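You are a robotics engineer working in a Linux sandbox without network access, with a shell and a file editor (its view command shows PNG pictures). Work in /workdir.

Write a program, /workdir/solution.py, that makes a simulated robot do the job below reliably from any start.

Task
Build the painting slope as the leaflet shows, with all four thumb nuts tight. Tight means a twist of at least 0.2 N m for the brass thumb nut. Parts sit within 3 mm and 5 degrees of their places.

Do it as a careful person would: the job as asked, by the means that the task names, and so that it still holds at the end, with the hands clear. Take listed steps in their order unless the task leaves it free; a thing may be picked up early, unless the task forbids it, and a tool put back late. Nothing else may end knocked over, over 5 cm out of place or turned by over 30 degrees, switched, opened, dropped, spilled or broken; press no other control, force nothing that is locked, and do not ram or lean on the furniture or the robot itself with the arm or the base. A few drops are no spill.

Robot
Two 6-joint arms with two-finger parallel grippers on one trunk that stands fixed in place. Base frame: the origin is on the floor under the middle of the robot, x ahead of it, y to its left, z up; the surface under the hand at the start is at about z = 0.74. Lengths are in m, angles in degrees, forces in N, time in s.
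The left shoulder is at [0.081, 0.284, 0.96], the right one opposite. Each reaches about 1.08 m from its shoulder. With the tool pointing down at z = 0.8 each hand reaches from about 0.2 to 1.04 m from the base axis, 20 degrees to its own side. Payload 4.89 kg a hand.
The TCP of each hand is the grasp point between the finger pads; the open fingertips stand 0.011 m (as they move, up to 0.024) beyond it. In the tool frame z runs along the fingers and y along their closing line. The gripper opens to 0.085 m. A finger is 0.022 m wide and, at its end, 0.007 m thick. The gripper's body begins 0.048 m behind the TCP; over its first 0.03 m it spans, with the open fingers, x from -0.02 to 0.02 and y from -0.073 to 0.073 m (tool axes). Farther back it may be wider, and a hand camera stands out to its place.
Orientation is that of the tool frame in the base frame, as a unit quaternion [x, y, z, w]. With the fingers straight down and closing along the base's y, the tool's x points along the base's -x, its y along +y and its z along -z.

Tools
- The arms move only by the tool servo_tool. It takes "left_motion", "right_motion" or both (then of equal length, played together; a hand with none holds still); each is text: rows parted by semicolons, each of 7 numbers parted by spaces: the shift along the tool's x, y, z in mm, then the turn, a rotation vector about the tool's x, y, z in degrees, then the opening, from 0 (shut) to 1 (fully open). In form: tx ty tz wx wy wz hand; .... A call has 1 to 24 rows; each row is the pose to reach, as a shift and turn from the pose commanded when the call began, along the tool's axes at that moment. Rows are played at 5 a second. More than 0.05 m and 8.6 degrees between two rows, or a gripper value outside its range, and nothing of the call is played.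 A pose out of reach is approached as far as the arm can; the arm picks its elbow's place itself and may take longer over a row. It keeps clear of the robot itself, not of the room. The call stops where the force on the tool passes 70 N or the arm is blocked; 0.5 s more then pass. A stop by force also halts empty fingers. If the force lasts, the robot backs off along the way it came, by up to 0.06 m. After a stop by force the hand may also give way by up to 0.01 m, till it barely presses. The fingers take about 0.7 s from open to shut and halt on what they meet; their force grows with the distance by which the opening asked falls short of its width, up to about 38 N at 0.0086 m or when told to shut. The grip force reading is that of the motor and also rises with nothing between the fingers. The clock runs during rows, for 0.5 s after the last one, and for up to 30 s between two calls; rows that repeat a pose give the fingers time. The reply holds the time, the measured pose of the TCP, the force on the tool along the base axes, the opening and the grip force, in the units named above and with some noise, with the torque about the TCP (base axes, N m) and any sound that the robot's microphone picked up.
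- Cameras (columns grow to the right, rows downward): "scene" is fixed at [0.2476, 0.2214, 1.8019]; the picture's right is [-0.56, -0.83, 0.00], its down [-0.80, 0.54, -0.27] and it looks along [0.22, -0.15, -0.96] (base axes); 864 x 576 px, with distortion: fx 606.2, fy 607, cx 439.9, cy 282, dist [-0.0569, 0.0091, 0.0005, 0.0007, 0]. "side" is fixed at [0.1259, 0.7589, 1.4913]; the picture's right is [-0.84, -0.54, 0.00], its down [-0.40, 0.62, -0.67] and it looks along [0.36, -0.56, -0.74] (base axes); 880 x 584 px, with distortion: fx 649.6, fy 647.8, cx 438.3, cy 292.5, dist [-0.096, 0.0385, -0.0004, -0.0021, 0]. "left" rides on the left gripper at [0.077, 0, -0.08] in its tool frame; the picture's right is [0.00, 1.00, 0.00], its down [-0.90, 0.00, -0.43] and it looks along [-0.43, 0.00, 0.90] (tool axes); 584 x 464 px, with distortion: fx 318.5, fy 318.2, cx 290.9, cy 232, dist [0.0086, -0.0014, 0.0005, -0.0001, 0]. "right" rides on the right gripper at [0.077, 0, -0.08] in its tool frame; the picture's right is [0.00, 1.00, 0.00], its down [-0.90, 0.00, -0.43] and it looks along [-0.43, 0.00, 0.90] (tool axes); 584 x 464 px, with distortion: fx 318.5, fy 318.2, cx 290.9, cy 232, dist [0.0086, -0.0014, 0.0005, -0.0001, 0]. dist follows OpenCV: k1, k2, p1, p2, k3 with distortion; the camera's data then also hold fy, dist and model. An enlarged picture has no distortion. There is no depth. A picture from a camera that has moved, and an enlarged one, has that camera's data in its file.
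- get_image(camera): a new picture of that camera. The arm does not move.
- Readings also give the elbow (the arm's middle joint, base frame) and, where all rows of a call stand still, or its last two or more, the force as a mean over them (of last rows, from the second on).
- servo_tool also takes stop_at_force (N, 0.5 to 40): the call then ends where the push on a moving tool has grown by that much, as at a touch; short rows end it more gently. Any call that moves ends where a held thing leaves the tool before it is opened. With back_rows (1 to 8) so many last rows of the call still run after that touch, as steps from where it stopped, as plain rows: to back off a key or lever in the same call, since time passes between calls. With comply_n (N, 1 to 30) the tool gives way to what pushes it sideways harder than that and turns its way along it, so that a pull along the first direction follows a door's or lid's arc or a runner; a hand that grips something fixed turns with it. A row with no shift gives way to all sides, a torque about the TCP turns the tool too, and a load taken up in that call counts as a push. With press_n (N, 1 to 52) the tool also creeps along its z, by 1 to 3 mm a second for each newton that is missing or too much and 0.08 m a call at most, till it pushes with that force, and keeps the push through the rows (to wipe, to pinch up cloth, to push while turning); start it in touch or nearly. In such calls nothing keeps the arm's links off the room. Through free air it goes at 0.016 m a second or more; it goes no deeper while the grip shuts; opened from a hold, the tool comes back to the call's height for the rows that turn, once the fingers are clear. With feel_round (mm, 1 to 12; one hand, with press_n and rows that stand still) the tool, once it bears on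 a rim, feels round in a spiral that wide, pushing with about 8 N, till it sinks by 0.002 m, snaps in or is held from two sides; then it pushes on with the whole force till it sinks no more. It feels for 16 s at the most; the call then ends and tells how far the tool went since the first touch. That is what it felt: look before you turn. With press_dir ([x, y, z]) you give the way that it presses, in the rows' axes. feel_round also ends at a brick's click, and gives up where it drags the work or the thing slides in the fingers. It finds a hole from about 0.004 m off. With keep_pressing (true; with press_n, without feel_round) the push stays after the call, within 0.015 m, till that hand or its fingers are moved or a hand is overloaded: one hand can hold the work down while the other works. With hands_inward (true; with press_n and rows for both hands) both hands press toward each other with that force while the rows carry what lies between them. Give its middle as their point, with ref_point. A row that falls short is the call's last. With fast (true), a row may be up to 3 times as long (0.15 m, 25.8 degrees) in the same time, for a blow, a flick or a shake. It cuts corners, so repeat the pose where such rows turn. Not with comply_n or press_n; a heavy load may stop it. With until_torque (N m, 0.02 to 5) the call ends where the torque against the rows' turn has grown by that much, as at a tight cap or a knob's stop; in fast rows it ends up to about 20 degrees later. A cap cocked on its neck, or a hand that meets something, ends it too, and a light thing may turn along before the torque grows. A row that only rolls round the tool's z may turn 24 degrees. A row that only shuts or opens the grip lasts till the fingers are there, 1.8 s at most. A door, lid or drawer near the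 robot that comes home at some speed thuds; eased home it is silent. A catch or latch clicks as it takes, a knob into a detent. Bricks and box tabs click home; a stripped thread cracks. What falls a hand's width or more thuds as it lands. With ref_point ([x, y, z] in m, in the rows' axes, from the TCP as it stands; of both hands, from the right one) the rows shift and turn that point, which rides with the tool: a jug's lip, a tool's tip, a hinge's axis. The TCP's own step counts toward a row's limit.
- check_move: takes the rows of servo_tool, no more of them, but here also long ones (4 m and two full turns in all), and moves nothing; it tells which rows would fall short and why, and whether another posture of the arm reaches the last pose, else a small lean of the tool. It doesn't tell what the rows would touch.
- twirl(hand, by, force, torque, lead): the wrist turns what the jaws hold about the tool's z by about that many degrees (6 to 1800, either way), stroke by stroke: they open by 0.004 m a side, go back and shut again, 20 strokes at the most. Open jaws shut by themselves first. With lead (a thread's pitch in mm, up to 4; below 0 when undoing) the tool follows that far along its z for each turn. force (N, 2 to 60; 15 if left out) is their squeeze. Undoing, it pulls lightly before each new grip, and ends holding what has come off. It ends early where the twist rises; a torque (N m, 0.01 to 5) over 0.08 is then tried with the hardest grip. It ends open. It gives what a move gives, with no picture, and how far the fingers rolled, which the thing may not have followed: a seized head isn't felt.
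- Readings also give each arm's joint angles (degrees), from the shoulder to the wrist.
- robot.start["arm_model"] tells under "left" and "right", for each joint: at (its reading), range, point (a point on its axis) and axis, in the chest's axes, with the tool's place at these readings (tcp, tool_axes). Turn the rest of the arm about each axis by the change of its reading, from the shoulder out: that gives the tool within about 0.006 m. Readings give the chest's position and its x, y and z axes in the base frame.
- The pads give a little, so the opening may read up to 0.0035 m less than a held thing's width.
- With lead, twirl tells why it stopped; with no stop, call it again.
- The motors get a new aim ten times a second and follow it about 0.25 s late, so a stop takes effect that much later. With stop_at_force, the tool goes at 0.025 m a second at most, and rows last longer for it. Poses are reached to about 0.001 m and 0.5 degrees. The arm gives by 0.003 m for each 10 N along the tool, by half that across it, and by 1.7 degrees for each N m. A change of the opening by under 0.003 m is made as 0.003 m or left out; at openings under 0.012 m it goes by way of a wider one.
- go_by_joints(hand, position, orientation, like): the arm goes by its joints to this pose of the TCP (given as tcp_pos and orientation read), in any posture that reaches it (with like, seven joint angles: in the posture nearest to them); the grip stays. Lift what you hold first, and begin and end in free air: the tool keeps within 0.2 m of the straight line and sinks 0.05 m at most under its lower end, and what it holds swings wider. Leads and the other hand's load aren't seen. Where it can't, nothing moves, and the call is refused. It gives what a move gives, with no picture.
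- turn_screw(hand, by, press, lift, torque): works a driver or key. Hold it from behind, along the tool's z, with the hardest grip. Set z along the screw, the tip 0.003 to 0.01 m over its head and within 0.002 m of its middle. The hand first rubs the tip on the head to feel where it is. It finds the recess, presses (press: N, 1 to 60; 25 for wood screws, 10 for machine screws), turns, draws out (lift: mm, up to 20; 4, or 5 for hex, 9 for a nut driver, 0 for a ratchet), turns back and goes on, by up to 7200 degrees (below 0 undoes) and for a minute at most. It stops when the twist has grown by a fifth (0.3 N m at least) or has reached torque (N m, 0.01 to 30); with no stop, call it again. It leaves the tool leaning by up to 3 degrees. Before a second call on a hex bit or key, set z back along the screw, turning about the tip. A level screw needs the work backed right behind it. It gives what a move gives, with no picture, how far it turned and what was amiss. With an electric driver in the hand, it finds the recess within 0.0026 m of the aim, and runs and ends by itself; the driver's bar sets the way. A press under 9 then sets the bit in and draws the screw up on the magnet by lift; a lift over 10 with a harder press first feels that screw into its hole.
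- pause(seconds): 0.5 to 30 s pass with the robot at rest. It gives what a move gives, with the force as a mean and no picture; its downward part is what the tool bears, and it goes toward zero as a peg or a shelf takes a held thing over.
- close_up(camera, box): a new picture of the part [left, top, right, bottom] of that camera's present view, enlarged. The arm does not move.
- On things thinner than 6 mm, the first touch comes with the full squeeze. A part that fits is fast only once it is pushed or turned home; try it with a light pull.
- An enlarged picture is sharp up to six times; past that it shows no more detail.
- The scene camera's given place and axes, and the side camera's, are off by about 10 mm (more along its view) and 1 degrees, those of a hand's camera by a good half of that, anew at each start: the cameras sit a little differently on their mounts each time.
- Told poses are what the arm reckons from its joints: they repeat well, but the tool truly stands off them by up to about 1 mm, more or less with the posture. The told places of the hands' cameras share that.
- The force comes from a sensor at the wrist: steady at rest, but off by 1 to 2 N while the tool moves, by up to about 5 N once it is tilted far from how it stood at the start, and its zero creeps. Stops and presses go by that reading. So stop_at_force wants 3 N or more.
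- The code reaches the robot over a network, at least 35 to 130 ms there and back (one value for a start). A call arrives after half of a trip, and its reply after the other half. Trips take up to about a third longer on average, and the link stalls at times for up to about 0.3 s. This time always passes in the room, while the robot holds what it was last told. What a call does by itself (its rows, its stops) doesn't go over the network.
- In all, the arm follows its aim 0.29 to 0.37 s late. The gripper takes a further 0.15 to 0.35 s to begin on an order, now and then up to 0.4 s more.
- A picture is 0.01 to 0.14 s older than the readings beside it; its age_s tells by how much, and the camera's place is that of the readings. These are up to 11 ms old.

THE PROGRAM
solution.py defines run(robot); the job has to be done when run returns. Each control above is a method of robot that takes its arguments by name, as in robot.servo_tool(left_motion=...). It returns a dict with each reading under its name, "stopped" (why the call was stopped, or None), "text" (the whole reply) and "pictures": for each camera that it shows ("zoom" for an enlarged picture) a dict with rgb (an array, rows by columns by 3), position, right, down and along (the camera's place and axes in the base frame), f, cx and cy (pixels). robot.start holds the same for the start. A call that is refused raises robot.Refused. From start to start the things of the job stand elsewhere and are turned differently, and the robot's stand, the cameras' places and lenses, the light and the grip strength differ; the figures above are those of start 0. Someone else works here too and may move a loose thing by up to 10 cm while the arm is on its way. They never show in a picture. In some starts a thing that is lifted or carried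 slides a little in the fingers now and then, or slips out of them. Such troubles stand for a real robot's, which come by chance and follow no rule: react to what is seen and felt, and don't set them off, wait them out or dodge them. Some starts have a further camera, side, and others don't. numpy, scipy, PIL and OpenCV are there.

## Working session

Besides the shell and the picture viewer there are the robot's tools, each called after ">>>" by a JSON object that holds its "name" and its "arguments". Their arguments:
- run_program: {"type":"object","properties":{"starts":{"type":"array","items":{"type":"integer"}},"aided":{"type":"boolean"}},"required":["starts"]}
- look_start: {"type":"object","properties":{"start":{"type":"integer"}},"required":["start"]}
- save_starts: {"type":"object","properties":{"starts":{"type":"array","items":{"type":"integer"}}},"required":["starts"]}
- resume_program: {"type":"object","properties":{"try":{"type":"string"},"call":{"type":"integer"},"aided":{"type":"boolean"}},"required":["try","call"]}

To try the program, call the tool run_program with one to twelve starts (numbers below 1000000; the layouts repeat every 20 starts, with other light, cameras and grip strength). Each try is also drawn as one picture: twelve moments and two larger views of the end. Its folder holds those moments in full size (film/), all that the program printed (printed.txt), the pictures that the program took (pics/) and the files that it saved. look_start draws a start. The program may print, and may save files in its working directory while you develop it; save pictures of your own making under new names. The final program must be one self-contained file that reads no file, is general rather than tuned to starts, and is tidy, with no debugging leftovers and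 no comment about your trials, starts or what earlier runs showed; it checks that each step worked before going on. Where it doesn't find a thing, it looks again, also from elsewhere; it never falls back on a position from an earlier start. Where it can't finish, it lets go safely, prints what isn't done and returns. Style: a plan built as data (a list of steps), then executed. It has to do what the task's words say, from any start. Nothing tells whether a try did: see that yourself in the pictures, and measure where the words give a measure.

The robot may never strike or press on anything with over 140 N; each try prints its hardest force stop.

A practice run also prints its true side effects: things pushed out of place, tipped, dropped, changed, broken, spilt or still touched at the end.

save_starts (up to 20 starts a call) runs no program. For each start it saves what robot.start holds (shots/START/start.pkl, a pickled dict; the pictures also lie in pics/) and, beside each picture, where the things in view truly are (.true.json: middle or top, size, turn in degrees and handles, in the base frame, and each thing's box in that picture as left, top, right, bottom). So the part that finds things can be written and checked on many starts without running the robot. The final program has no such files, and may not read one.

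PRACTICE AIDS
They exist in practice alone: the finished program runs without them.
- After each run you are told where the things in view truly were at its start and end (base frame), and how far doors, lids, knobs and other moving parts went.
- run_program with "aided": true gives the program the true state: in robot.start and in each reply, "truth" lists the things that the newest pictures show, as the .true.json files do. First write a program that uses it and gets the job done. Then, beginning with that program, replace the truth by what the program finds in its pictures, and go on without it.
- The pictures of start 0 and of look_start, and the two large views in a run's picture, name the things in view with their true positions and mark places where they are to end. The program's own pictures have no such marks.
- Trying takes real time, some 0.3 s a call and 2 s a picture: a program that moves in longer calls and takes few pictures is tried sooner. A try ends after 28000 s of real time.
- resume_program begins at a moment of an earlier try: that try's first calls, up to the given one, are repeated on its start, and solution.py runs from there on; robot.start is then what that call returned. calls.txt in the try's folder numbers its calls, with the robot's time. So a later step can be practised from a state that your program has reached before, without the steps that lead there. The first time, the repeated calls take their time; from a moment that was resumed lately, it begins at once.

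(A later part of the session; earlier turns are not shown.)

```bash
cd /workdir && sed -n 1,330p src/f_build.py
```

```text
from e_plan import *  # build: drop


# ---------------------------------------------------------------- building

@dataclass
class Grasp:
    cost: float
    hand: Hand
    hold: Hold
    opening: float = 0.0


HIGH = 110                       # above the mat, a height at which nothing can be in the way
ROUND_VIEWS = (                  # of the work: the point looked at, distance, yaw and lean
    ((0, 0), 290, -80, -15), ((0, 0), 270, -80, 15), ((-40, -110), 300, 0, 10), ((0, 0), 270, 0, 15),
    ((-30, 0), 290, 0, -10), ((-40, 110), 300, 0, 10), ((0, 0), 270, 80, 15), ((0, 0), 290, 80, -15))
SLIDES = sorted(itertools.product(range(0, 30, 5), (0, 8, -8, 18, -18, 30, -30, 45, -45)),   # down and round
                key=lambda slide: slide[0] + abs(slide[1]))


class Builder:
    def __init__(self, robot):
        self.robot = robot
        self.hands = [Hand(robot, side) for side in ("right", "left")]
        self.scene = Scene()
        self.surveys = 0
        self.calibrated = False
        self.tried = []           # tool poses at which parts have been taken, so as to vary them

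    # ------------------------------------------------------------ getting about

    def movers(self, hand, tool):
        load = [Thing(hand.load.shape, tool @ hand.load.pose)] if hand.load else []
        return [gripper(tool, hand.gap if hand.load else hand.opening * FULL_GAP), *load]

    def passable(self, hand, tool, more=()):
        movers = self.movers(hand, tool)
        return (hand.reaches(tool, -15) and self.scene.height(movers) > (45 if hand.load else HIGH)
                and self.scene.clear(movers, 15, more=more))

    def route(self, hand, target, more):
        """Up, across and down, no higher than it takes to clear everything."""
        for height in np.arange(min(hand.aim[2, 3], target[2, 3]), 1250, 15):
            start, end = (shift(z=max(height - tool[2, 3], 0)) @ tool for tool in (hand.aim, target))
            middle = (start[:3, 3] + end[:3, 3]) / 2
            for turning_place in (None, start[:3, 3], end[:3, 3], (500, *middle[1:]), (500, 0, middle[2])):
                route = [start, end]
                if turning_place is not None:
                    route[1:1] = [pose(tool[:3, :3], turning_place) for tool in (start, end)]
                if all(self.passable(hand, tool, more) for a, b in zip(route, route[1:])
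                       for tool in (a, *between(a, b, 25, 10))):
                    return route
        raise Setback(f"the {hand.side} arm has no free way")

    def travel(self, hand, target, more=()):
        """Goes to the target; with a load, or low over the table, the hand stops at a touch."""
        route = self.route(hand, target, more)
        if hand.load:
            hand.feel(*route, target)
        elif self.scene.height(self.movers(hand, target)) < HIGH or more:
            hand.fly(*route)
            hand.feel(target)
        else:
            hand.fly(*route, target)

    def park(self, hand):
        home = tool_at((350, 700 * hand.sign, 1050))
        if apart(hand.aim, home)[0] > 20:
            self.travel(hand, home)

    def use(self, hand):
        self.park(self.other(hand))

    def other(self, hand):
        return next(other for other in self.hands if other is not hand)

    # ------------------------------------------------------------ looking

    def look_over(self, hand):
        """Pictures of the hand's half of the table, each time from somewhat other places."""
        self.use(hand)
        hand.opening = 1.0
        aside, views = (50, 10, 90)[self.surveys % 3], []
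        for x, y in ((480, 330), (690, 330), (660, 60), (480, 60)):
            self.travel(hand, tool_at((x, y * hand.sign + aside, 1100), 0, 15))
            views.append(hand.look())
        return views

    def look_round(self, hand):
        """Pictures of the work from all sides."""
        self.use(hand)
        views = []
        for (x, y), away, yaw, lean in ROUND_VIEWS:
            tools = (tool_viewing(self.scene.work.pose[:3, 3] + (x - nearer, y + nearer * hand.sign / 2, 0),
                                  away + higher, yaw, lean) for nearer in (0, 40, 80) for higher in (0, 40))
            tool = next((tool for tool in tools if hand.reaches(tool) and self.passable(hand, tool)), None)
            if tool is not None:
                self.travel(hand, tool)
                views.append(hand.look())
        return views

    def survey(self):
        """Finds out anew where everything is; the first time also how the cameras sit on the hands."""
        self.surveys += 1
        hands = self.hands[::1 if self.surveys % 2 else -1]
        overviews = {hand: self.look_over(hand) for hand in hands}
        views = sum(overviews.values(), [])
        if not self.scene.find_fixtures(Survey(views, seed=self.surveys)):
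            raise Setback("the base is not in sight")
        round_views = self.look_round(hands[1])
        if not self.calibrated:
            self.calibrate(overviews[hands[1]] + round_views)
            round_views = self.look_round(hands[0])
            self.calibrate(overviews[hands[0]] + round_views)
            self.scene.find_fixtures(Survey(views, seed=self.surveys))
            self.calibrated = True
        work = self.scene.work
        work.pose = fit(work.shape, work.pose, round_views, (1.5, 1.5, 1.5, 0.5, 0.5, 0.5)).pose
        self.scene.take_stock(views + round_views, self.surveys)

    def calibrate(self, views):
        found = fit_mount(self.scene.work, views)
        note("calibrated", len(views), found.score, to_twist(views[0].camera.mount), to_twist(found.pose))  # build: drop
        if found.score < 0.8:
            raise Setback("the pictures of the base do not agree")
        self.scene.work.pose = found.pose

    def look_closely(self, hand, thing):
        """Two pictures of a thing, from its left and its right."""
        self.use(hand)
        hand.opening = 1.0
        along = 0 if thing.shape is NUT else (heading(thing.pose[:3, 0]) + 90) % 180 - 90
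        above = np.r_[thing.middle[:2], thing.surface[:, 2].max() + 15 - 40 * (thing.shape is CHEEK)]
        above[2] = max(above[2], TABLE + 30)
        turns = sorted((0, 180), key=lambda turn: abs((along + turn - yaw_of(hand.aim) + 180) % 360 - 180)
                       + 2 * abs((along + turn + 180) % 360 - 180))
        for turn, back, sides in itertools.product((*turns, 90, -90), (30, 80, -20), ((-70, 70), (-120, 10), (-10, 120))):
            tools = [tool_at(above, along + turn) @ shift(back, side, -130) for side in sides]
            if all(hand.reaches(tool) and self.passable(hand, tool) for tool in tools):
                views = []
                for tool in sorted(tools, key=lambda tool: apart(hand.aim, tool)[0]):
                    self.travel(hand, tool)
                    views.append(hand.look())
                return views
        thing.doubted += 1
        raise Setback(f"the {hand.side} camera cannot get near the {thing.shape.name}")

    def inspect(self, hand, thing):
        """Makes sure which part a loose thing is and how it lies; returns the pictures."""
        views = self.look_closely(hand, thing)
        shapes = [shape for shape in family_of(thing.shape) if any(step.shape is shape for step in self.scene.to_do())]
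        found, merit = recognise(thing, shapes, views, self.scene.things(thing), self.scene.mat, fine=True)
        note("inspected", hand.side, found.shape.name, merit, found.middle, found.middle - thing.middle, angle(found.pose[:3, 2], Z))  # build: drop
        if merit < 0.55:
            thing.doubted += 1
            raise Setback(f"the {thing.shape.name} is not where it was seen")
        thing.shape, thing.pose = found.shape, found.pose
        return views

    # ------------------------------------------------------------ taking a part

    def effort(self, hand, tool):
        return abs(yaw_of(tool)) + 0.3 * norm(tool[:2, 3] - hand.shoulder[:2]) + 2 * tilt(tool)

    def best_seat(self, hand, step, held):
        """The effort and the turn with which the hand can set in a part that it holds so; else None."""
        options = []
        for turn in symmetries(step.shape):
            tool = self.scene.seat(step) @ turn @ inv(held)
            swings = (-45, 0, 45) if step.shape is NUT else (0,)
            if tilt(tool) < 35 and all(hand.reaches(shift(z=rise) @ tool @ spin(Z, swing), 5)
                                       for rise in (0, 80) for swing in swings):
                options.append((self.effort(hand, tool @ spin(Z, swings[-1])), turn))
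        return min(options, key=lambda option: option[0], default=None)

    def best_grasp(self, thing, step):
        """The easiest way to take the thing without touching anything else, or None."""
        grasps, endings = [], {}
        for hold in holds(thing.shape):
            tool = thing.pose @ hold.tool
            if tilt(tool) > 50 or thing.shape is NUT and abs(tool[2, 1]) > 0.35:
                continue
            for hand in self.hands:
                if hand.reaches(tool, 5) and hand.reaches(shift(z=60) @ tool, 5):
                    key = hand, hold.cost, hold.tool[0, 0] > 0 and thing.shape is CHEEK
                    if hold.final and thing.shape is step.shape and key not in endings:
                        endings[key] = self.best_seat(hand, step, inv(hold.tool))
                    ending = endings.get(key) if hold.final else None
                    repeats = sum(np.all(np.less(apart(tool, earlier), 8)) for earlier in self.tried)
                    grasps.append(Grasp(hold.cost + self.effort(hand, tool) + 250 * repeats
                                        + (ending[0] if ending else 400), hand, hold))
        best = None
        for grasp in sorted(grasps, key=lambda grasp: grasp.cost):
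            if best and best.cost < grasp.cost:
                break
            tool, width = thing.pose @ grasp.hold.tool, grasp.hold.width
            for spare, margin, penalty in ((12, 3, 0), (6, 1, 150)):
                movers = [gripper(tool, width)] + [gripper(tool @ shift(z=-back), width + spare) for back in (0, 15, 35)]
                if self.scene.height(movers) > margin / 4 and self.scene.clear(movers, margin, thing):
                    cost = grasp.cost + penalty + 300 * self.scene.cluttered(movers[1], margin)
                    if not best or cost < best.cost:
                        best = Grasp(cost, grasp.hand, grasp.hold, width + spare)
        return best

    def choose(self, step):
        """The loose thing to take next and a grasp, if there is one: first what is in the way or on top."""
        scene, options = self.scene, []
        for thing in scene.loose:
            in_the_way = scene.in_the_way(thing, step)
            if (in_the_way or thing.shape in family_of(step.shape)) and not (thing.shape is NUT and scene.seat_of(thing)):
                grasp = self.best_grasp(thing, step)
                options.append(((not in_the_way, thing.shape is not step.shape, thing.doubted, not grasp,
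                                 scene.buried(thing), not scene.aloft(thing), grasp and grasp.cost), thing, grasp))
        if not options:
            raise Setback(f"no {step.shape.name} is in sight")
        return min(options, key=lambda option: option[0])[1:]

    def push_free(self, thing, step):
        """Slides a part that is hemmed in along its length, till the fingers have room round it."""
        scene, first, others = self.scene, thing.pose, self.scene.things(thing)
        rooms = [min(distance(thing, other), 2) - 1 for other in others]
        for length, turn, flip, hand in itertools.product(
                (35, 70, 105), range(0, 360, 30 if thing.shape is NUT else 180), (0, 180), self.hands):
            yaw = heading(first[:3, 0]) + turn
            way, points = spin(Z, yaw)[:3, 0], thing.surface
            rear = points[points @ way < (points @ way).min() + 6]
            start = tool_at(np.r_[rear.mean(axis=0)[:2], rear[:, 2].max() - 5 + fingertip(0)] - 21 * way, yaw + flip)
            end = shift(*(length + 7) * way) @ start
            if (abs(yaw_of(start)) <= 90 and hand.reaches(start, 5) and hand.reaches(end, 5)
                    and scene.clear([gripper(tool, 0) for tool in (start, *between(start, end, 15, 9))], 1, thing)
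                    and all(distance(Thing(thing.shape, shift(*part * way) @ first), other) > room
                            for part in range(length, 0, -10) for other, room in zip(others, rooms))):
                thing.pose = shift(*length * way) @ first
                if self.best_grasp(thing, step):
                    self.use(hand)
                    hand.opening = 0.0
                    self.travel(hand, start)
                    hand.go(end, stop_at_force=5)
                    hand.fly(shift(*-4 * way) @ hand.aim, shift(*-4 * way + 60 * Z) @ hand.aim)
                    return
                thing.pose = first
        thing.doubted += 1
        raise Setback(f"the fingers have no room round the {thing.shape.name}")

    def take(self, grasp, thing, views, more=()):
        """Closes the fingers on the thing after a last look from just above it."""
        hand, hold = grasp.hand, grasp.hold
        hand.opening = grasp.opening / FULL_GAP
        self.travel(hand, thing.pose @ hold.tool @ shift(z=-35 - 25 * bool(more)), more)
        view, blockers = hand.look(), [*self.scene.things(thing), *more]
        found = fit(thing.shape, thing.pose, [*views, view], (1, 1, 1, 1, 0.5, 0.5) if views else (2, 2, 2, 2, 1, 1), blockers)
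        last = fit(thing.shape, found.pose, [view], (0.5, 0.5, 0.5, 0.5, 0.3, 0.3), blockers)
        note("again", found.score, last.score, to_twist(inv(thing.pose) @ found.pose))  # build: drop
        if last.score < 0.45:
            raise Setback(f"the {thing.shape.name} is no longer where it was seen")
        thing.pose, target = found.pose, found.pose @ hold.tool
        self.tried.append(target)
        hand.feel(target @ shift(z=-22))
        if hand.go(target, stop_at_force=5):
            if apart(hand.pose, target)[0] > 3:
                raise Setback(f"the fingers met something beside the {thing.shape.name}")
            hand.fly(hand.aim @ shift(z=-1.5))
        hand.grip(0)
        held = squared(thing.shape, inv(hand.pose) @ thing.pose, hand.gap)
        note("gap", hand.gap, hold.width, hand.force)  # build: drop
        if held is None:
            raise Setback(f"the fingers missed the {thing.shape.name}")
        hand.load = Thing(thing.shape, held)

    def pick_up(self, grasp, thing, views):
        """Takes the thing and lifts it a little; puts it back if it sticks or slides in the fingers."""
        hand = grasp.hand
        self.take(grasp, thing, views)
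        self.scene.loose.remove(thing)
        gripped, held = hand.aim, hand.load.pose
        way = -gripped[:3, 2] if tilt(gripped) < 20 else Z
        if (hand.go(shift(*25 * way) @ gripped, stop_at_force=4.5) or not self.measure_load(hand, hand.look())
                or apart(held, hand.load.pose)[0] > 8):
            if hand.gap > 4:
                hand.go(gripped, stop_at_force=6)
            self.release(hand)
            raise Setback(f"the {thing.shape.name} did not come up")

    def measure_load(self, hand, view):
        """Finds how the part sits in the fingers now, for it may have slid or swung; returns whether it could."""
        load, fall = hand.load, -hand.pose[2, :3] * (1, 0, 1)
        if hand.gap < 4:
            return False
        spread = (2, 2, 2, 4, 4, 0.5) if load.shape is NUT else (3, 1.5, 2, 1.5, 3, 1)
        best = Fit(hand.pose @ load.pose)
        for slide, swing in SLIDES:
            guess = hand.pose @ shift(*slide * fall + 20 * Z) @ spin(Y, swing) @ shift(z=-20) @ load.pose
            found = fit(load.shape, guess, [view], spread)
            best = found if found.score > best.score + 0.03 and found.count > 25 else best
            if best.score > 0.72:
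                break
        note("held", best.score, best.marks, to_twist(inv(hand.pose @ load.pose) @ best.pose), hand.gap, best.count)  # build: drop
        if best.score > 0.6:
            load.pose = inv(hand.pose) @ best.pose
        return best.score > 0.6

    def check_load(self, hand):
        """Measures the load, which has to be there; returns the picture."""
        view = hand.look()
        if not self.measure_load(hand, view):
            raise Setback(f"the {hand.load.shape.name} has slipped")
        return view

    def release(self, hand, back=30):
        hand.grip(hand.gap + 8)
        hand.load = None
        hand.go(hand.aim @ shift(z=-back), stop_at_force=6)

    def fetch(self, step):
        """Returns a hand that holds the step's part so that it can be set in."""
        for _ in range(8):
            thing, grasp = self.choose(step)
            hand = grasp.hand if grasp else self.hands[int(thing.middle[1] > 0)]
            views = self.inspect(hand, thing)
            if thing.shape is not step.shape and not self.scene.in_the_way(thing, step):
                thing.doubted += 1
                continue
            grasp = self.best_grasp(thing, step)
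            if not grasp:
                self.push_free(thing, step)
                continue
            note("grasp", grasp.hand.side, grasp.cost, grasp.hold.final, grasp.opening, to_twist(grasp.hold.tool @ DOWN), yaw_of(thing.pose @ grasp.hold.tool), tilt(thing.pose @ grasp.hold.tool))  # build: drop
            self.pick_up(grasp, thing, views if grasp.hand is hand else self.inspect(grasp.hand, thing))
            hand = grasp.hand
```

```bash
cd /workdir && sed -n 331,600p src/f_build.py; cat dev/main.py dev/sumr.py dev/tr.py dev/rec.py dev/show.py
```

```text
            if thing.shape is step.shape and not any(self.scene.in_the_way(other, step) for other in self.scene.loose):
                if grasp.hold.final and self.best_seat(hand, step, hand.load.pose):
                    return hand
                if thing.shape in (CHEEK, TIE, LEDGE) and self.hand_over(hand, step):
                    hand = self.other(hand)
                    if self.best_seat(hand, step, hand.load.pose):
                        return hand
            self.lay_down(hand)
        raise Setback(f"no {step.shape.name} could be taken the right way")

    # ------------------------------------------------------------ changing the hold

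    def hand_over(self, giver, step):
        """Passes a long part that was taken from its side to the other hand, which takes its top."""
        taker, given, options = self.other(giver), inv(giver.load.pose), []
        for hold in holds(step.shape):
            room = abs(hold.tool[0, 3] - given[0, 3])
            ending = (hold.final and room > 47 and 55 < angle(hold.tool[:3, 2], given[:3, 2]) < 115
                      and self.best_seat(taker, step, inv(hold.tool)))
            for turn, height in itertools.product(range(0, 360, 20), (840, 880, 920)) if ending else ():
                upright = inv(frame(X, -(hold.tool[:3, 2] + given[:3, 2]) * (0, 1, 1)))
                part = shift(*self.scene.mat.pose[:2, 3] - (50, 0), height) @ spin(Z, turn) @ upright
                tools = {giver: part @ given, taker: part @ hold.tool}
                if (all(hand.reaches(tool, 10) and hand.reaches(tool @ shift(z=-80), 10) and tool[1, 2] * hand.sign < -0.4
                        for hand, tool in tools.items()) and self.passable(giver, tools[giver])
                        and self.scene.clear([gripper(tools[taker], 40)], 15)):
                    options.append((hold.cost + ending[0] + sum(abs(yaw_of(tool)) for tool in tools.values())
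                                    + height + 10 * max(75 - room, 0), tools[giver], hold))
        if not options:
            return False
        _, tool, hold = min(options, key=lambda option: option[0])
        self.travel(giver, tool)
        self.check_load(giver)
        fingers, part = self.movers(giver, giver.pose)
        self.take(Grasp(0, taker, hold, hold.width + 14), part, [], [fingers, part])
        giver.grip(giver.gap + 16)
        giver.load = None
        giver.fly(giver.aim @ shift(z=-80))
        self.park(giver)
        self.check_load(taker)
        return True

    def lay_down(self, hand, rise=25):
        """Lowers the load from that height on a free place of the mat, as nearly upright as the hold allows."""
        shape, scene = hand.load.shape, self.scene
        held = max((hand.load.pose @ turn for turn in symmetries(shape)), key=lambda held: -held[2, 2])
        if shape is NUT:
            held = held @ spin(Z, heading(inv(held)[:3, 2]) + 90)
        back = -inv(held)[:3, 2]
        roll = np.degrees(np.arctan2(back[1], back[2]))
        options = []
        for swing, turn in itertools.product((50, 35), range(0, 360, 45)):
            lying = spin(Z, turn) @ spin(X, np.sign(roll) * max(abs(roll) - swing, 0))
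            low = min(Thing(shape, lying).surface[:, 2].min(), gripper(lying @ inv(held), hand.gap + 8).surface[:, 2].min())
            drop = Thing(shape, lying).surface[:, 2].min() - low
            for x, y in itertools.product(range(-150, 151, 15), range(-360, 361, 15)):
                part = shift(*apply(scene.mat.pose, (x, y, 0))[:2], TABLE + 10.5 - low) @ lying
                tool = part @ inv(held)
                cost = abs(yaw_of(tool)) + norm(part[:2, 3] - (500, 50)) / 2 + 40 * drop + 2 * (50 - swing)
                options.append((cost, part, tool))
        options.sort(key=lambda option: option[0])
        for margin, (_, part, tool) in itertools.product((25, 12), options):
            movers = Thing(shape, part), gripper(tool, hand.gap + 12)
            if (hand.reaches(tool, 10) and (ground(scene.mat, movers[0].surface, -12) > TABLE).all()
                    and scene.clear(movers[:1], margin) and scene.clear(movers[1:], margin / 2)
                    and not any(scene.cluttered(mover, 10) for mover in movers)):
                self.travel(hand, shift(z=rise) @ tool)
                if hand.go(tool, stop_at_force=4):
                    hand.fly(shift(z=1.5) @ hand.aim)
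                self.release(hand)
                scene.loose.append(Thing(shape, shift(z=TABLE + 9 - movers[0].surface[:, 2].min()) @ part))
                note("laid", scene.loose[-1].middle, roll, tilt(tool))  # build: drop
                return
        raise Setback(f"there is no free place for the {shape.name}")

    # ------------------------------------------------------------ setting in

    def line_up(self, hand, seat, height, spread):
        """Measures load and work in one picture; returns the twist from above the seat to the load."""
        view, work = self.check_load(hand), self.scene.work
        carried = Thing(hand.load.shape, hand.pose @ hand.load.pose)
        found = fit(work.shape, work.pose, [view], spread, [carried, *self.scene.things(work)])
        note("work", found.score, found.marks, to_twist(inv(work.pose) @ found.pose))  # build: drop
        if found.score < 0.45:
            raise Setback("the base is no longer where it was seen")
        work.pose = found.pose
        off = to_twist(inv(work.pose @ seat @ shift(z=height)) @ carried.pose)
        note("off", off)  # build: drop
        return off

    def set_in(self, hand, step):
        """Lines the load up over its seat and lowers it; if it bears on a rim, it is felt in."""
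        def tool(height):
            target = self.scene.work.pose @ seat @ shift(z=height) @ inv(hand.load.pose)
            if tilt(target) > 40:
                raise Setback(f"the {step.shape.name} has swung round in the fingers")
            return target

        def way_left():
            if hand.gap < 4:
                raise Setback(f"the {step.shape.name} has slipped out")
            note("down", self.scene.misfit(step, hand.pose @ hand.load.pose), hand.force)  # build: drop
            return self.scene.misfit(step, hand.pose @ hand.load.pose)[2]

        seat, hover = step.seat @ self.best_seat(hand, step, hand.load.pose)[1], step.entry + 5
        self.travel(hand, tool(hover + 20))
        self.line_up(hand, seat, hover + 20, (3, 3, 1.5, 0.3, 0.3, 0.7))
        for _ in range(3):
            for again in range(3):
                hand.feel(*[tool(hover + 4) @ spin(X + Y + Z, 1)] * bool(again), tool(hover))
                off = self.line_up(hand, seat, hover, (1, 1, 0.5, 0.1, 0.1, 0.3))
                if norm(off[:2]) < 0.8 and (step.shape is NUT or abs(off[5]) < 0.25) and norm(off[3:5]) < 2:
                    break
            hand.go(tool(hover - 2), tool(step.lowest), step=5, stop_at_force=4 if step.shape is NUT else 8)
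            if step.guided < way_left() < step.entry + 3:
                down = inv(hand.aim)[:3, :3] @ -self.scene.seat(step)[:3, 2]
                hand.play([hand.aim] * 2, press_n=9, feel_round=3, press_dir=down.round(4).tolist())
            if way_left() < step.guided:
                return
            hand.fly(shift(z=hover - way_left()) @ hand.aim)
        raise Setback(f"the {step.shape.name} does not go in")

    def tighten(self, hand, step):
        """Turns the nut down its stud till the twist has risen; returns whether it did."""
        for _ in range(6):
            if not hand.load:
                held = inv(next(final_holds(NUT)).tool)
                ending = self.best_seat(hand, step, held)
                if not ending:
                    raise Setback(f"the {hand.side} hand does not reach the nut")
                tool = self.scene.seat(step) @ ending[1] @ shift(z=1.5) @ inv(held)
                hand.opening = 38 / FULL_GAP
                if apart(hand.aim, tool)[0] > 20:
                    self.travel(hand, tool @ shift(z=-30))
                    hand.feel(tool)
                else:
                    hand.fly(tool)
            reply = hand.read(self.robot.twirl(hand=hand.side, by=1800, force=20, torque=NUT_TORQUE, lead=1))
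            hand.lose_aim()
            hand.load = None
            note("twirl", reply["stopped"], to_twist(inv(self.scene.seat(step)) @ hand.pose @ DOWN), hand.gap)  # build: drop
            if reply["stopped"]:
                break
        self.release(hand)
        reason = reply["stopped"] or ""
        return "rose to the torque" in reason or any(float(twist) >= TIGHT_ENOUGH
                                                     for twist in re.findall(r"about ([\d.]+) N m", reason))

    def measure_seated(self, hand, step):
        """The part at the step's seat as it truly stands, or None if it is not there."""
        scene, work = self.scene, self.scene.work
        expected = Thing(step.shape, scene.seat(step))
        views = self.look_closely(hand, expected)
        scene.loose = [thing for thing in scene.loose if not scene.at_seat(step, thing)]
        work.pose = fit(work.shape, work.pose, views, (2, 2, 1, 0.3, 0.3, 0.7), [expected, *scene.things(work)]).pose
        found = scene.fit_seated(step, views)
        note("seated", found.score, found.marks, scene.misfit(step, found.pose))  # build: drop
        return Thing(step.shape, found.pose) if found.score > 0.55 else None

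    def press_home(self, hand, step, part):
        """Pushes a part that hangs on its pegs, studs or slots down with the shut fingertips."""
        lean = self.scene.misfit(step, part.pose)[4]
        place = NOTCH_X if step.shape is CHEEK else -50 * np.sign(lean) * (abs(lean) > 0.5)
        top = cheek_height(place) + 8 if step.shape is CHEEK else step.shape.corners[:, 2].max()
        tools = [self.scene.seat(step) @ shift(place, 0, top + fingertip(0) - 1) @ spin(Z, flip) @ DOWN for flip in (0, 180)]
        tool = min(tools, key=lambda tool: abs(yaw_of(tool)))
        hand.opening = 0.0
        self.travel(hand, tool @ shift(z=-step.entry - 15))
        hand.go(tool, step=5, stop_at_force=12)
        hand.fly(hand.aim @ shift(z=-30))

    def finish(self, hand, step):
        """Makes the part at the step's seat fast and checks it there; returns whether it is right."""
        if step.shape is NUT:
            if not self.tighten(hand, step):
                return False
        elif hand.load:
            self.release(hand)
        part = self.measure_seated(hand, step)
        if part and step.shape is not NUT and self.scene.at_seat(step, part) and not self.scene.is_home(step, part):
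            self.press_home(hand, step, part)
            part = self.measure_seated(hand, step)
        if part and self.scene.is_home(step, part):
            self.scene.set_done([*self.scene.done, step])
            return True
        self.scene.loose += [part] if part else []
        return False

    def do(self, step):
        if any(self.scene.at_seat(step, thing) for thing in self.scene.loose):
            held = inv(next(final_holds(step.shape)).tool)
            hand = min(self.hands, key=lambda hand: (self.best_seat(hand, step, held) or [np.inf])[0])
            self.use(hand)
            if self.finish(hand, step):
                return
            if step.shape is NUT:
                raise Setback("the nut on the stud does not get tight")
        hand = self.fetch(step)
        self.set_in(hand, step)
        if not self.finish(hand, step):
            raise Setback("the part is not right in its place")

    # ------------------------------------------------------------ setbacks

    def free_hands(self):
        """Lays down what a hand still holds and lifts both hands clear."""
        for hand in self.hands:
            hand.rest()
            if hand.gap < 4 or self.other(hand).load:
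                hand.load = None
        for hand in sorted(self.hands, key=lambda hand: bool(hand.load)):
            if hand.load:
                hand.go(shift(z=30) @ hand.aim, stop_at_force=6)
                self.use(hand)
                rise = 25 if self.measure_load(hand, hand.look()) else 150     # it may hang far down
                if hand.gap > 4:
                    hand.feel(shift(z=rise - 20) @ hand.aim)
                    self.lay_down(hand, rise)
            if hand.load or hand.pose[2, 3] < 950:
                self.release(hand, 60)

    def leave(self):
        """Lets go of everything, on whatever is below if need be, and takes both hands away."""
        with contextlib.suppress(Setback, self.robot.Refused):
            self.free_hands()
        for hand in self.hands:
            with contextlib.suppress(Setback, self.robot.Refused):
                if hand.load:
                    hand.go(shift(z=TABLE - hand.aim[2, 3]) @ hand.aim, stop_at_force=4)
                    self.release(hand, 80)
                self.park(hand)


MOST_SETBACKS = 9                # in a row
MOST_TURNS = 120                 # of steps and surveys in all


def build(builder):
    """Does the steps in their order; it surveys the table first, after each setback, and at the end."""
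    setbacks, surveyed = 0, False
    surveyed = builder.calibrated and not builder.lost  # build: drop
    for _ in range(MOST_TURNS):
        steps = builder.scene.to_do()
        if surveyed and not steps or setbacks > MOST_SETBACKS:
            break
        checkpoint(builder, steps, not surveyed)  # build: drop
        try:
            if surveyed:
                builder.do(steps[0])
                print(f"{steps[0].name}: in place")
                setbacks, surveyed = 0, len(steps) > 1
            else:
                builder.free_hands()
                builder.survey()
                surveyed = True
        except (Setback, builder.robot.Refused) as setback:
            print(f"{steps[0].name if steps else 'last check'}: {setback}")
            setbacks, surveyed = setbacks + 1, False


def run(robot):
    builder = Builder(robot)
    build(builder)
    builder.leave()
    undone = [step.name for step in builder.scene.to_do()]
    print("Not done: " + ", ".join(undone) if undone else "The painting slope is built.")
def checkpoint(*a): pass  # build: drop
# dev driver: checkpoints between steps, resume, deliberate drops
import sys,os,pickle,json,traceback,io,time,shutil,re
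os.environ['OMP_NUM_THREADS']=os.environ['OPENBLAS_NUM_THREADS']='1'
sys.path[:0]=['/workdir/dev','/workdir/src']
import f_build as B
import numpy as np
from rec import Rec
import cv2; cv2.setNumThreads(1)
SH={k:getattr(B,k) for k in('BASE','CHEEK','TIE','SLAT','RAIL','LEDGE','NUT','MAT','LEAFLET')}
SH.update({s.name+'#':s for s in B.PLAN}); ID={id(v):k for k,v in SH.items()}
class Pk(pickle.Pickler):
    def persistent_id(s,o):
        if isinstance(o,Rec): return 'robot'
        return ID.get(id(o))
def loadck(f,robot=None):
    class U(pickle.Unpickler):
        def persistent_load(s,p): return robot if p=='robot' else SH[p]
    return U(open(f,'rb')).load()
class Stop(BaseException): pass
def dropper(prob,seed):
    """opens the fingers somewhere on the way to the seat, once a step, with the chance prob(step index)"""
    rng=np.random.default_rng(seed); seen=set(); set_in=B.Builder.set_in; travel=B.Builder.travel; armed=[0]
    def s_in(b,hand,step):
        k=B.PLAN.index(step); armed[0]=k not in seen and rng.random()<prob(k); seen.add(k); return set_in(b,hand,step)
    def trav(b,hand,target,more=()):
        if armed[0] and hand.load:
            armed[0]=0; poses=[hand.aim]
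            for t in (*b.route(hand,target,more),target): poses+=B.between(poses[-1],t,10,4)
            n=rng.integers(2,len(poses)+1); hand.play(poses[1:n],stop_at_force=6)
            print('DROP',hand.load.shape.name,'%d/%d'%(n,len(poses)),(hand.pose@hand.load.pose)[:3,3],'call',b.robot.n)
            hand.grip(hand.gap+10); hand.play([hand.aim]*2); hand.grip(0); raise B.Setback('dropped')
        return travel(b,hand,target,more)
    B.Builder.set_in=s_in; B.Builder.travel=trav
def main(robot,resume=None,last=99,hook=None,drops=None,seed=0,setbacks=None,quick=False):
    real=sys.stdout; sys.stdout=open('out.txt','w',buffering=1)
    robot=Rec(robot); t0=time.time(); start=int(re.findall(r'start(\d+)',os.getcwd())[-1])
    if drops: dropper(drops,[seed,start])
    if setbacks: B.MOST_SETBACKS=setbacks
    if resume:
        b,lost,n0=loadck('/workdir/runs/'+resume,robot); robot.n=n0
    else: b=B.Builder(robot)
    b.lost=bool(resume) and lost
    def checkpoint(b,steps,lost):
        step=steps[0] if steps else B.PLAN[-1]; k=B.PLAN.index(step)
        Pk(open('ck%d.pkl'%robot.n,'wb')).dump((b,lost,robot.n))
        print('==',k,step.name,'call',robot.n,'lost' if lost else '','real %.0f cpu %.0f'%(time.time()-t0,time.process_time())); robot.name=step.name
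        if k>last: raise Stop
        if hook: hook(b,step,lost)
    B.checkpoint=checkpoint
    try:
        B.build(b); b.leave(); print('UNDONE',[s.name for s in b.scene.to_do()][:1])
    except Stop: pass
    except Exception: traceback.print_exc(file=sys.stdout)
    sys.stdout.flush(); sys.stdout=real
# summary of runs: sumr.py 013
import sys,glob,re
for d in sorted(glob.glob('/workdir/runs/%s*'%sys.argv[1]),key=lambda d:int(d.split('start')[-1])):
    try: L=open(d+'/out.txt').read().split('\n')
    except OSError: continue
    out=[]; call=0
    for l in L:
        if l.startswith('=='): call=re.findall(r'call (\d+)',l)[0]; last=l
        elif re.match(r'(last check|cheek \d|tie bar|slat \d|thin rail|thick ledge|thumb nut \d): ',l):
            n,m=l.split(': ',1)
            if m=='in place': out.append('+')
            else: out.append('[%s@%s %s]'%(n.replace('thumb ',''),call,re.sub(r'stopped in row.*?: |; the commanded.*|the ','',m)))
        elif l.startswith(('UNDONE','Traceback')) or 'Error' in l: out.append(l)
        elif l.startswith('laid'): out.append('L')
    print(d.split('/')[-1],''.join(out),'|',last[3:])
# usage: tr.py run from to [name filter]: truth changes
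import sys,pickle
run='/workdir/runs/'+sys.argv[1]; a,b=int(sys.argv[2]),int(sys.argv[3]); flt=sys.argv[4] if len(sys.argv)>4 else ''
log=pickle.load(open(run+'/log.pkl','rb')); seen=set()
for q in log:
    if a<=q['n']<=b and q['truth']:
        for t in q['truth']:
            if flt in t['name']:
                k=(t['name'],tuple(t.get('centre',())),t.get('yaw'))
                if k not in seen: seen.add(k); print(q['n'],q['file'],{x:y for x,y in t.items() if 'box' not in x})
# recording wrapper: keeps every picture with the gap, logs calls
import pickle, time, numpy as np
class Rec:
    def __init__(s,robot):
        s.robot=robot; s.start=robot.start; s.Refused=robot.Refused; s.last=robot.start; s.n=0; s.log=[]; s.name=''; s.truth=robot.start.get('truth'); s.f=open('calls.log','w'); s.t0=time.time()
    def __getattr__(s,k):
        fn=getattr(s.robot,k)
        def call(**kw):
            t=time.time(); r=fn(**kw); s.n+=1
            if 'left_tcp_pos' in r: s.last=r
            if r.get('truth'): s.truth=r['truth']
            for c,p in r['pictures'].items():
                cam=kw.get('camera'); q={a:b for a,b in p.items() if a!='rgb'}
                q.update(n=s.n,cam=cam,name=s.name,file='pics/%03d_%s.png'%(s.n,c),gap=s.last.get(str(cam)+'_finger_gap',0)*1000,truth=r.get('truth'))
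                s.log.append(q); s.save()
            o={a:b for a,b in kw.items() if 'motion' not in a}
            side=[a[:-7] for a in kw if 'motion' in a] or ([kw['hand']] if 'hand' in kw else [])
            msg='%d %.0fs(%.1f) %s %s %s'%(s.n,time.time()-s.t0,time.time()-t,k,side,o)
            for h in side:
                if h+'_tcp_pos' in r: msg+=' p%s F%s T%s g%.1f'%(np.round(np.array(r[h+'_tcp_pos'])*1000,1).tolist(),r[h+'_ft_force'],r[h+'_torque'],r[h+'_finger_gap']*1000)
            if r.get('stopped'): msg+=' STOP '+str(r['stopped'])
            extra=[l for l in r['text'].split('\n') if not l.startswith(('left_','right_','chest','time_s','stopped')) and 'joints allow' not in l and k not in('get_image','close_up')]
            s.f.write(msg+' '+' | '.join(extra)+'\n'); s.f.flush()
            return r
        return call
    def save(s): pickle.dump(s.log,open('log.pkl','wb'))
def load(run):
    from PIL import Image
    log=pickle.load(open(run+'/log.pkl','rb'))
    import glob,os
    fs=sorted((f for f in glob.glob(run+'/pics/*.png') if not os.path.basename(f).startswith('000_')),key=lambda f:int(os.path.basename(f).split('_')[0]))
    for q,f in zip(log,fs): q['file']='pics/'+os.path.basename(f)
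    class P(dict):
        def __missing__(d,k):
            if k=='rgb': return np.array(Image.open(run+'/'+d['file']).convert('RGB'))
            raise KeyError(k)
    return [P(q) for q in log]
# show.py run scale cols n1 n2 ... : pictures by call number
import sys,subprocess; sys.path[:0]=['/workdir/dev']
from rec import load
run='/workdir/runs/'+sys.argv[1]; L=load(run)
fs=[run+'/'+min(L,key=lambda q:abs(q['n']-int(n)))['file'] for n in sys.argv[4:]]
subprocess.run(['python','/workdir/dev/mont.py','/workdir/pics/o.png',sys.argv[3],sys.argv[2],*fs])
```

```bash
cd /workdir && ls runs | tail -30; grep -h twirl runs/015_start13/calls.log | cut -c1-520 | head -30
```

```text
010_start36
010_start38
011_start2
012_start2
012_start3
012_start4
012_start7
013_start0
013_start1
013_start15
013_start16
013_start2
013_start7
014_start0
015_start1
015_start13
015_start15
015_start18
015_start2
015_start3
015_start7
016_start13
017_start0
017_start1
017_start13
017_start2
017_start3
017_start4
017_start5
017_start6
348 715s(84.8) twirl ['right'] {'hand': 'right', 'by': 1800, 'force': 20, 'torque': 0.3, 'lead': 1} p[545.6, -11.8, 838.9] F[0.1, -0.6, -0.6] T[0.1, 0.01, -0.01] g39.1 fingers rolled: 1070.0 | strokes: 7
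351 812s(91.7) twirl ['right'] {'hand': 'right', 'by': 1800, 'force': 20, 'torque': 0.3, 'lead': 1} p[545.9, -11.2, 833.6] F[-0.2, 0.0, -0.5] T[0.04, -0.01, 0.0] g38.4 fingers rolled: 1070.0 | strokes: 7
354 904s(88.8) twirl ['right'] {'hand': 'right', 'by': 1800, 'force': 20, 'torque': 0.3, 'lead': 1} p[546.1, -11.3, 835.8] F[0.5, -0.8, -1.2] T[0.14, 0.08, 0.01] g39.1 fingers rolled: 890.0 | strokes: 6
357 1003s(95.3) twirl ['right'] {'hand': 'right', 'by': 1800, 'force': 20, 'torque': 0.3, 'lead': 1} p[547.4, -9.7, 834.9] F[0.5, -0.1, -1.4] T[0.02, 0.09, -0.01] g39.1 fingers rolled: 890.0 | strokes: 6
360 1096s(89.5) twirl ['right'] {'hand': 'right', 'by': 1800, 'force': 20, 'torque': 0.3, 'lead': 1} p[546.8, -11.0, 835.2] F[0.7, -0.2, -0.4] T[0.03, 0.1, 0.02] g38.9 fingers rolled: 890.0 | strokes: 6
363 1194s(93.9) twirl ['right'] {'hand': 'right', 'by': 1800, 'force': 20, 'torque': 0.3, 'lead': 1} p[546.4, -11.0, 834.7] F[0.4, 0.0, -1.0] T[0.01, 0.07, 0.01] g39.6 fingers rolled: 890.0 | strokes: 6
407 1365s(100.6) twirl ['right'] {'hand': 'right', 'by': 1800, 'force': 20, 'torque': 0.3, 'lead': 1} p[547.1, -10.3, 835.4] F[0.0, -0.1, -1.7] T[0.01, 0.02, -0.01] g39.6 fingers rolled: 767.0 | strokes: 7
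409 1478s(110.8) twirl ['right'] {'hand': 'right', 'by': 1800, 'force': 20, 'torque': 0.3, 'lead': 1} p[547.1, -10.3, 835.7] F[0.2, 0.2, -0.6] T[-0.03, 0.04, 0.0] g39.6 fingers rolled: 890.0 | strokes: 6
412 1579s(98.1) twirl ['right'] {'hand': 'right', 'by': 1800, 'force': 20, 'torque': 0.3, 'lead': 1} p[547.0, -10.0, 835.3] F[0.4, 0.9, -0.9] T[-0.15, 0.07, -0.01] g39.6 fingers rolled: 890.0 | strokes: 6
415 1689s(105.7) twirl ['right'] {'hand': 'right', 'by': 1800, 'force': 20, 'torque': 0.3, 'lead': 1} p[547.2, -9.9, 835.1] F[0.5, 0.0, -0.6] T[0.0, 0.07, -0.01] g39.6 fingers rolled: 890.0 | strokes: 6
418 1784s(91.4) twirl ['right'] {'hand': 'right', 'by': 1800, 'force': 20, 'torque': 0.3, 'lead': 1} p[546.6, -10.7, 836.0] F[0.1, -0.3, -1.0] T[0.03, 0.02, -0.01] g39.6 fingers rolled: 890.0 | strokes: 7
421 1882s(94.2) twirl ['right'] {'hand': 'right', 'by': 1800, 'force': 20, 'torque': 0.3, 'lead': 1} p[546.9, -9.0, 835.3] F[1.4, 0.6, -0.5] T[-0.08, 0.2, -0.01] g39.6 fingers rolled: 890.0 | strokes: 7
466 2028s(80.6) twirl ['right'] {'hand': 'right', 'by': 1800, 'force': 20, 'torque': 0.3, 'lead': 1} p[547.1, -9.8, 836.1] F[0.4, 0.1, -1.1] T[-0.03, 0.06, -0.01] g39.6 fingers rolled: 890.0 | strokes: 6
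469 2136s(104.4) twirl ['right'] {'hand': 'right', 'by': 1800, 'force': 20, 'torque': 0.3, 'lead': 1} p[547.2, -10.0, 836.4] F[1.0, -0.2, -1.1] T[0.01, 0.16, -0.01] g39.6 fingers rolled: 832.0 | strokes: 8
471 2218s(80.7) twirl ['right'] {'hand': 'right', 'by': 1800, 'force': 20, 'torque': 0.3, 'lead': 1} p[546.9, -9.0, 837.3] F[0.1, -0.6, -1.0] T[0.08, 0.02, -0.01] g39.6 fingers rolled: 530.0 | strokes: 8
473 2317s(97.2) twirl ['right'] {'hand': 'right', 'by': 1800, 'force': 20, 'torque': 0.3, 'lead': 1} p[547.2, -9.0, 837.5] F[0.4, 0.4, -1.4] T[-0.07, 0.07, -0.01] g39.6 fingers rolled: 711.0 | strokes: 8
475 2396s(76.3) twirl ['right'] {'hand': 'right', 'by': 1800, 'force': 20, 'torque': 0.3, 'lead': 1} p[547.0, -9.0, 836.6] F[0.5, -0.3, -0.6] T[0.03, 0.08, -0.01] g39.1 STOP the twist at the wrist rose to the torque asked for fingers rolled: 416.0 | strokes: 6
500 2527s(79.6) twirl ['right'] {'hand': 'right', 'by': 1800, 'force': 20, 'torque': 0.3, 'lead': 1} p[716.9, 50.3, 839.8] F[0.3, 0.5, -0.3] T[-0.09, 0.07, -0.02] g39.1 fingers rolled: 1070.0 | strokes: 7
503 2617s(86.4) twirl ['right'] {'hand': 'right', 'by': 1800, 'force': 20, 'torque': 0.3, 'lead': 1} p[715.9, 49.7, 835.7] F[1.1, 0.1, -0.8] T[-0.03, 0.17, -0.02] g38.4 fingers rolled: 1070.0 | strokes: 7
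506 2711s(91.6) twirl ['right'] {'hand': 'right', 'by': 1800, 'force': 20, 'torque': 0.3, 'lead': 1} p[716.6, 50.0, 836.3] F[1.1, 0.1, -1.2] T[-0.04, 0.17, -0.02] g39.6 fingers rolled: 638.0 | strokes: 8
508 2796s(82.2) twirl ['right'] {'hand': 'right', 'by': 1800, 'force': 20, 'torque': 0.3, 'lead': 1} p[717.0, 49.8, 836.2] F[0.5, 0.0, -1.6] T[-0.01, 0.09, -0.02] g38.9 fingers rolled: 890.0 | strokes: 6
511 2875s(75.9) twirl ['right'] {'hand': 'right', 'by': 1800, 'force': 20, 'torque': 0.3, 'lead': 1} p[716.8, 49.5, 836.8] F[-0.2, 0.8, -0.6] T[-0.11, 0.0, 0.0] g39.6 fingers rolled: 704.0 | strokes: 6
513 2961s(84.3) twirl ['right'] {'hand': 'right', 'by': 1800, 'force': 20, 'torque': 0.3, 'lead': 1} p[716.4, 49.7, 836.9] F[0.0, -0.4, -1.0] T[0.05, 0.01, -0.02] g39.6 fingers rolled: 891.0 | strokes: 7
559 3113s(86.0) twirl ['left'] {'hand': 'left', 'by': 1800, 'force': 20, 'torque': 0.3, 'lead': 1} p[717.4, 50.5, 835.8] F[0.6, 0.8, 1.2] T[-0.09, 0.1, -0.05] g39.6 STOP the twist at the wrist rose to the torque asked for fingers rolled: 799.0 | strokes: 8
584 3244s(89.6) twirl ['right'] {'hand': 'right', 'by': 1800, 'force': 20, 'torque': 0.3, 'lead': 1} p[599.6, -163.9, 864.4] F[0.0, 0.8, -0.7] T[-0.1, 0.02, -0.01] g38.4 fingers rolled: 1090.0 | strokes: 7
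587 3354s(107.4) twirl ['right'] {'hand': 'right', 'by': 1800, 'force': 20, 'torque': 0.3, 'lead': 1} p[599.6, -163.4, 859.0] F[1.0, 0.0, -0.9] T[-0.01, 0.18, -0.02] g39.6 fingers rolled: 1090.0 | strokes: 7
590 3439s(81.3) twirl ['right'] {'hand': 'right', 'by': 1800, 'force': 20, 'torque': 0.3, 'lead': 1} p[599.0, -162.7, 861.0] F[0.5, 0.3, -1.0] T[-0.04, 0.1, -0.02] g39.1 fingers rolled: 730.0 | strokes: 7
593 3531s(88.1) twirl ['right'] {'hand': 'right', 'by': 1800, 'force': 20, 'torque': 0.3, 'lead': 1} p[599.6, -163.3, 860.5] F[0.4, 0.2, -1.1] T[-0.01, 0.11, -0.03] g39.1 fingers rolled: 910.0 | strokes: 6
596 3646s(111.4) twirl ['right'] {'hand': 'right', 'by': 1800, 'force': 20, 'torque': 0.3, 'lead': 1} p[599.5, -163.7, 861.8] F[0.4, -0.4, -1.0] T[0.07, 0.1, -0.02] g38.4 fingers rolled: 658.0 | strokes: 10
598 3742s(92.8) twirl ['right'] {'hand': 'right', 'by': 1800, 'force': 20, 'torque': 0.3, 'lead': 1} p[599.1, -163.8, 860.9] F[1.2, 0.2, -0.9] T[-0.02, 0.2, -0.01] g39.1 STOP the twist at the wrist rose to the torque asked for fingers rolled: 761.0 | strokes: 7
```

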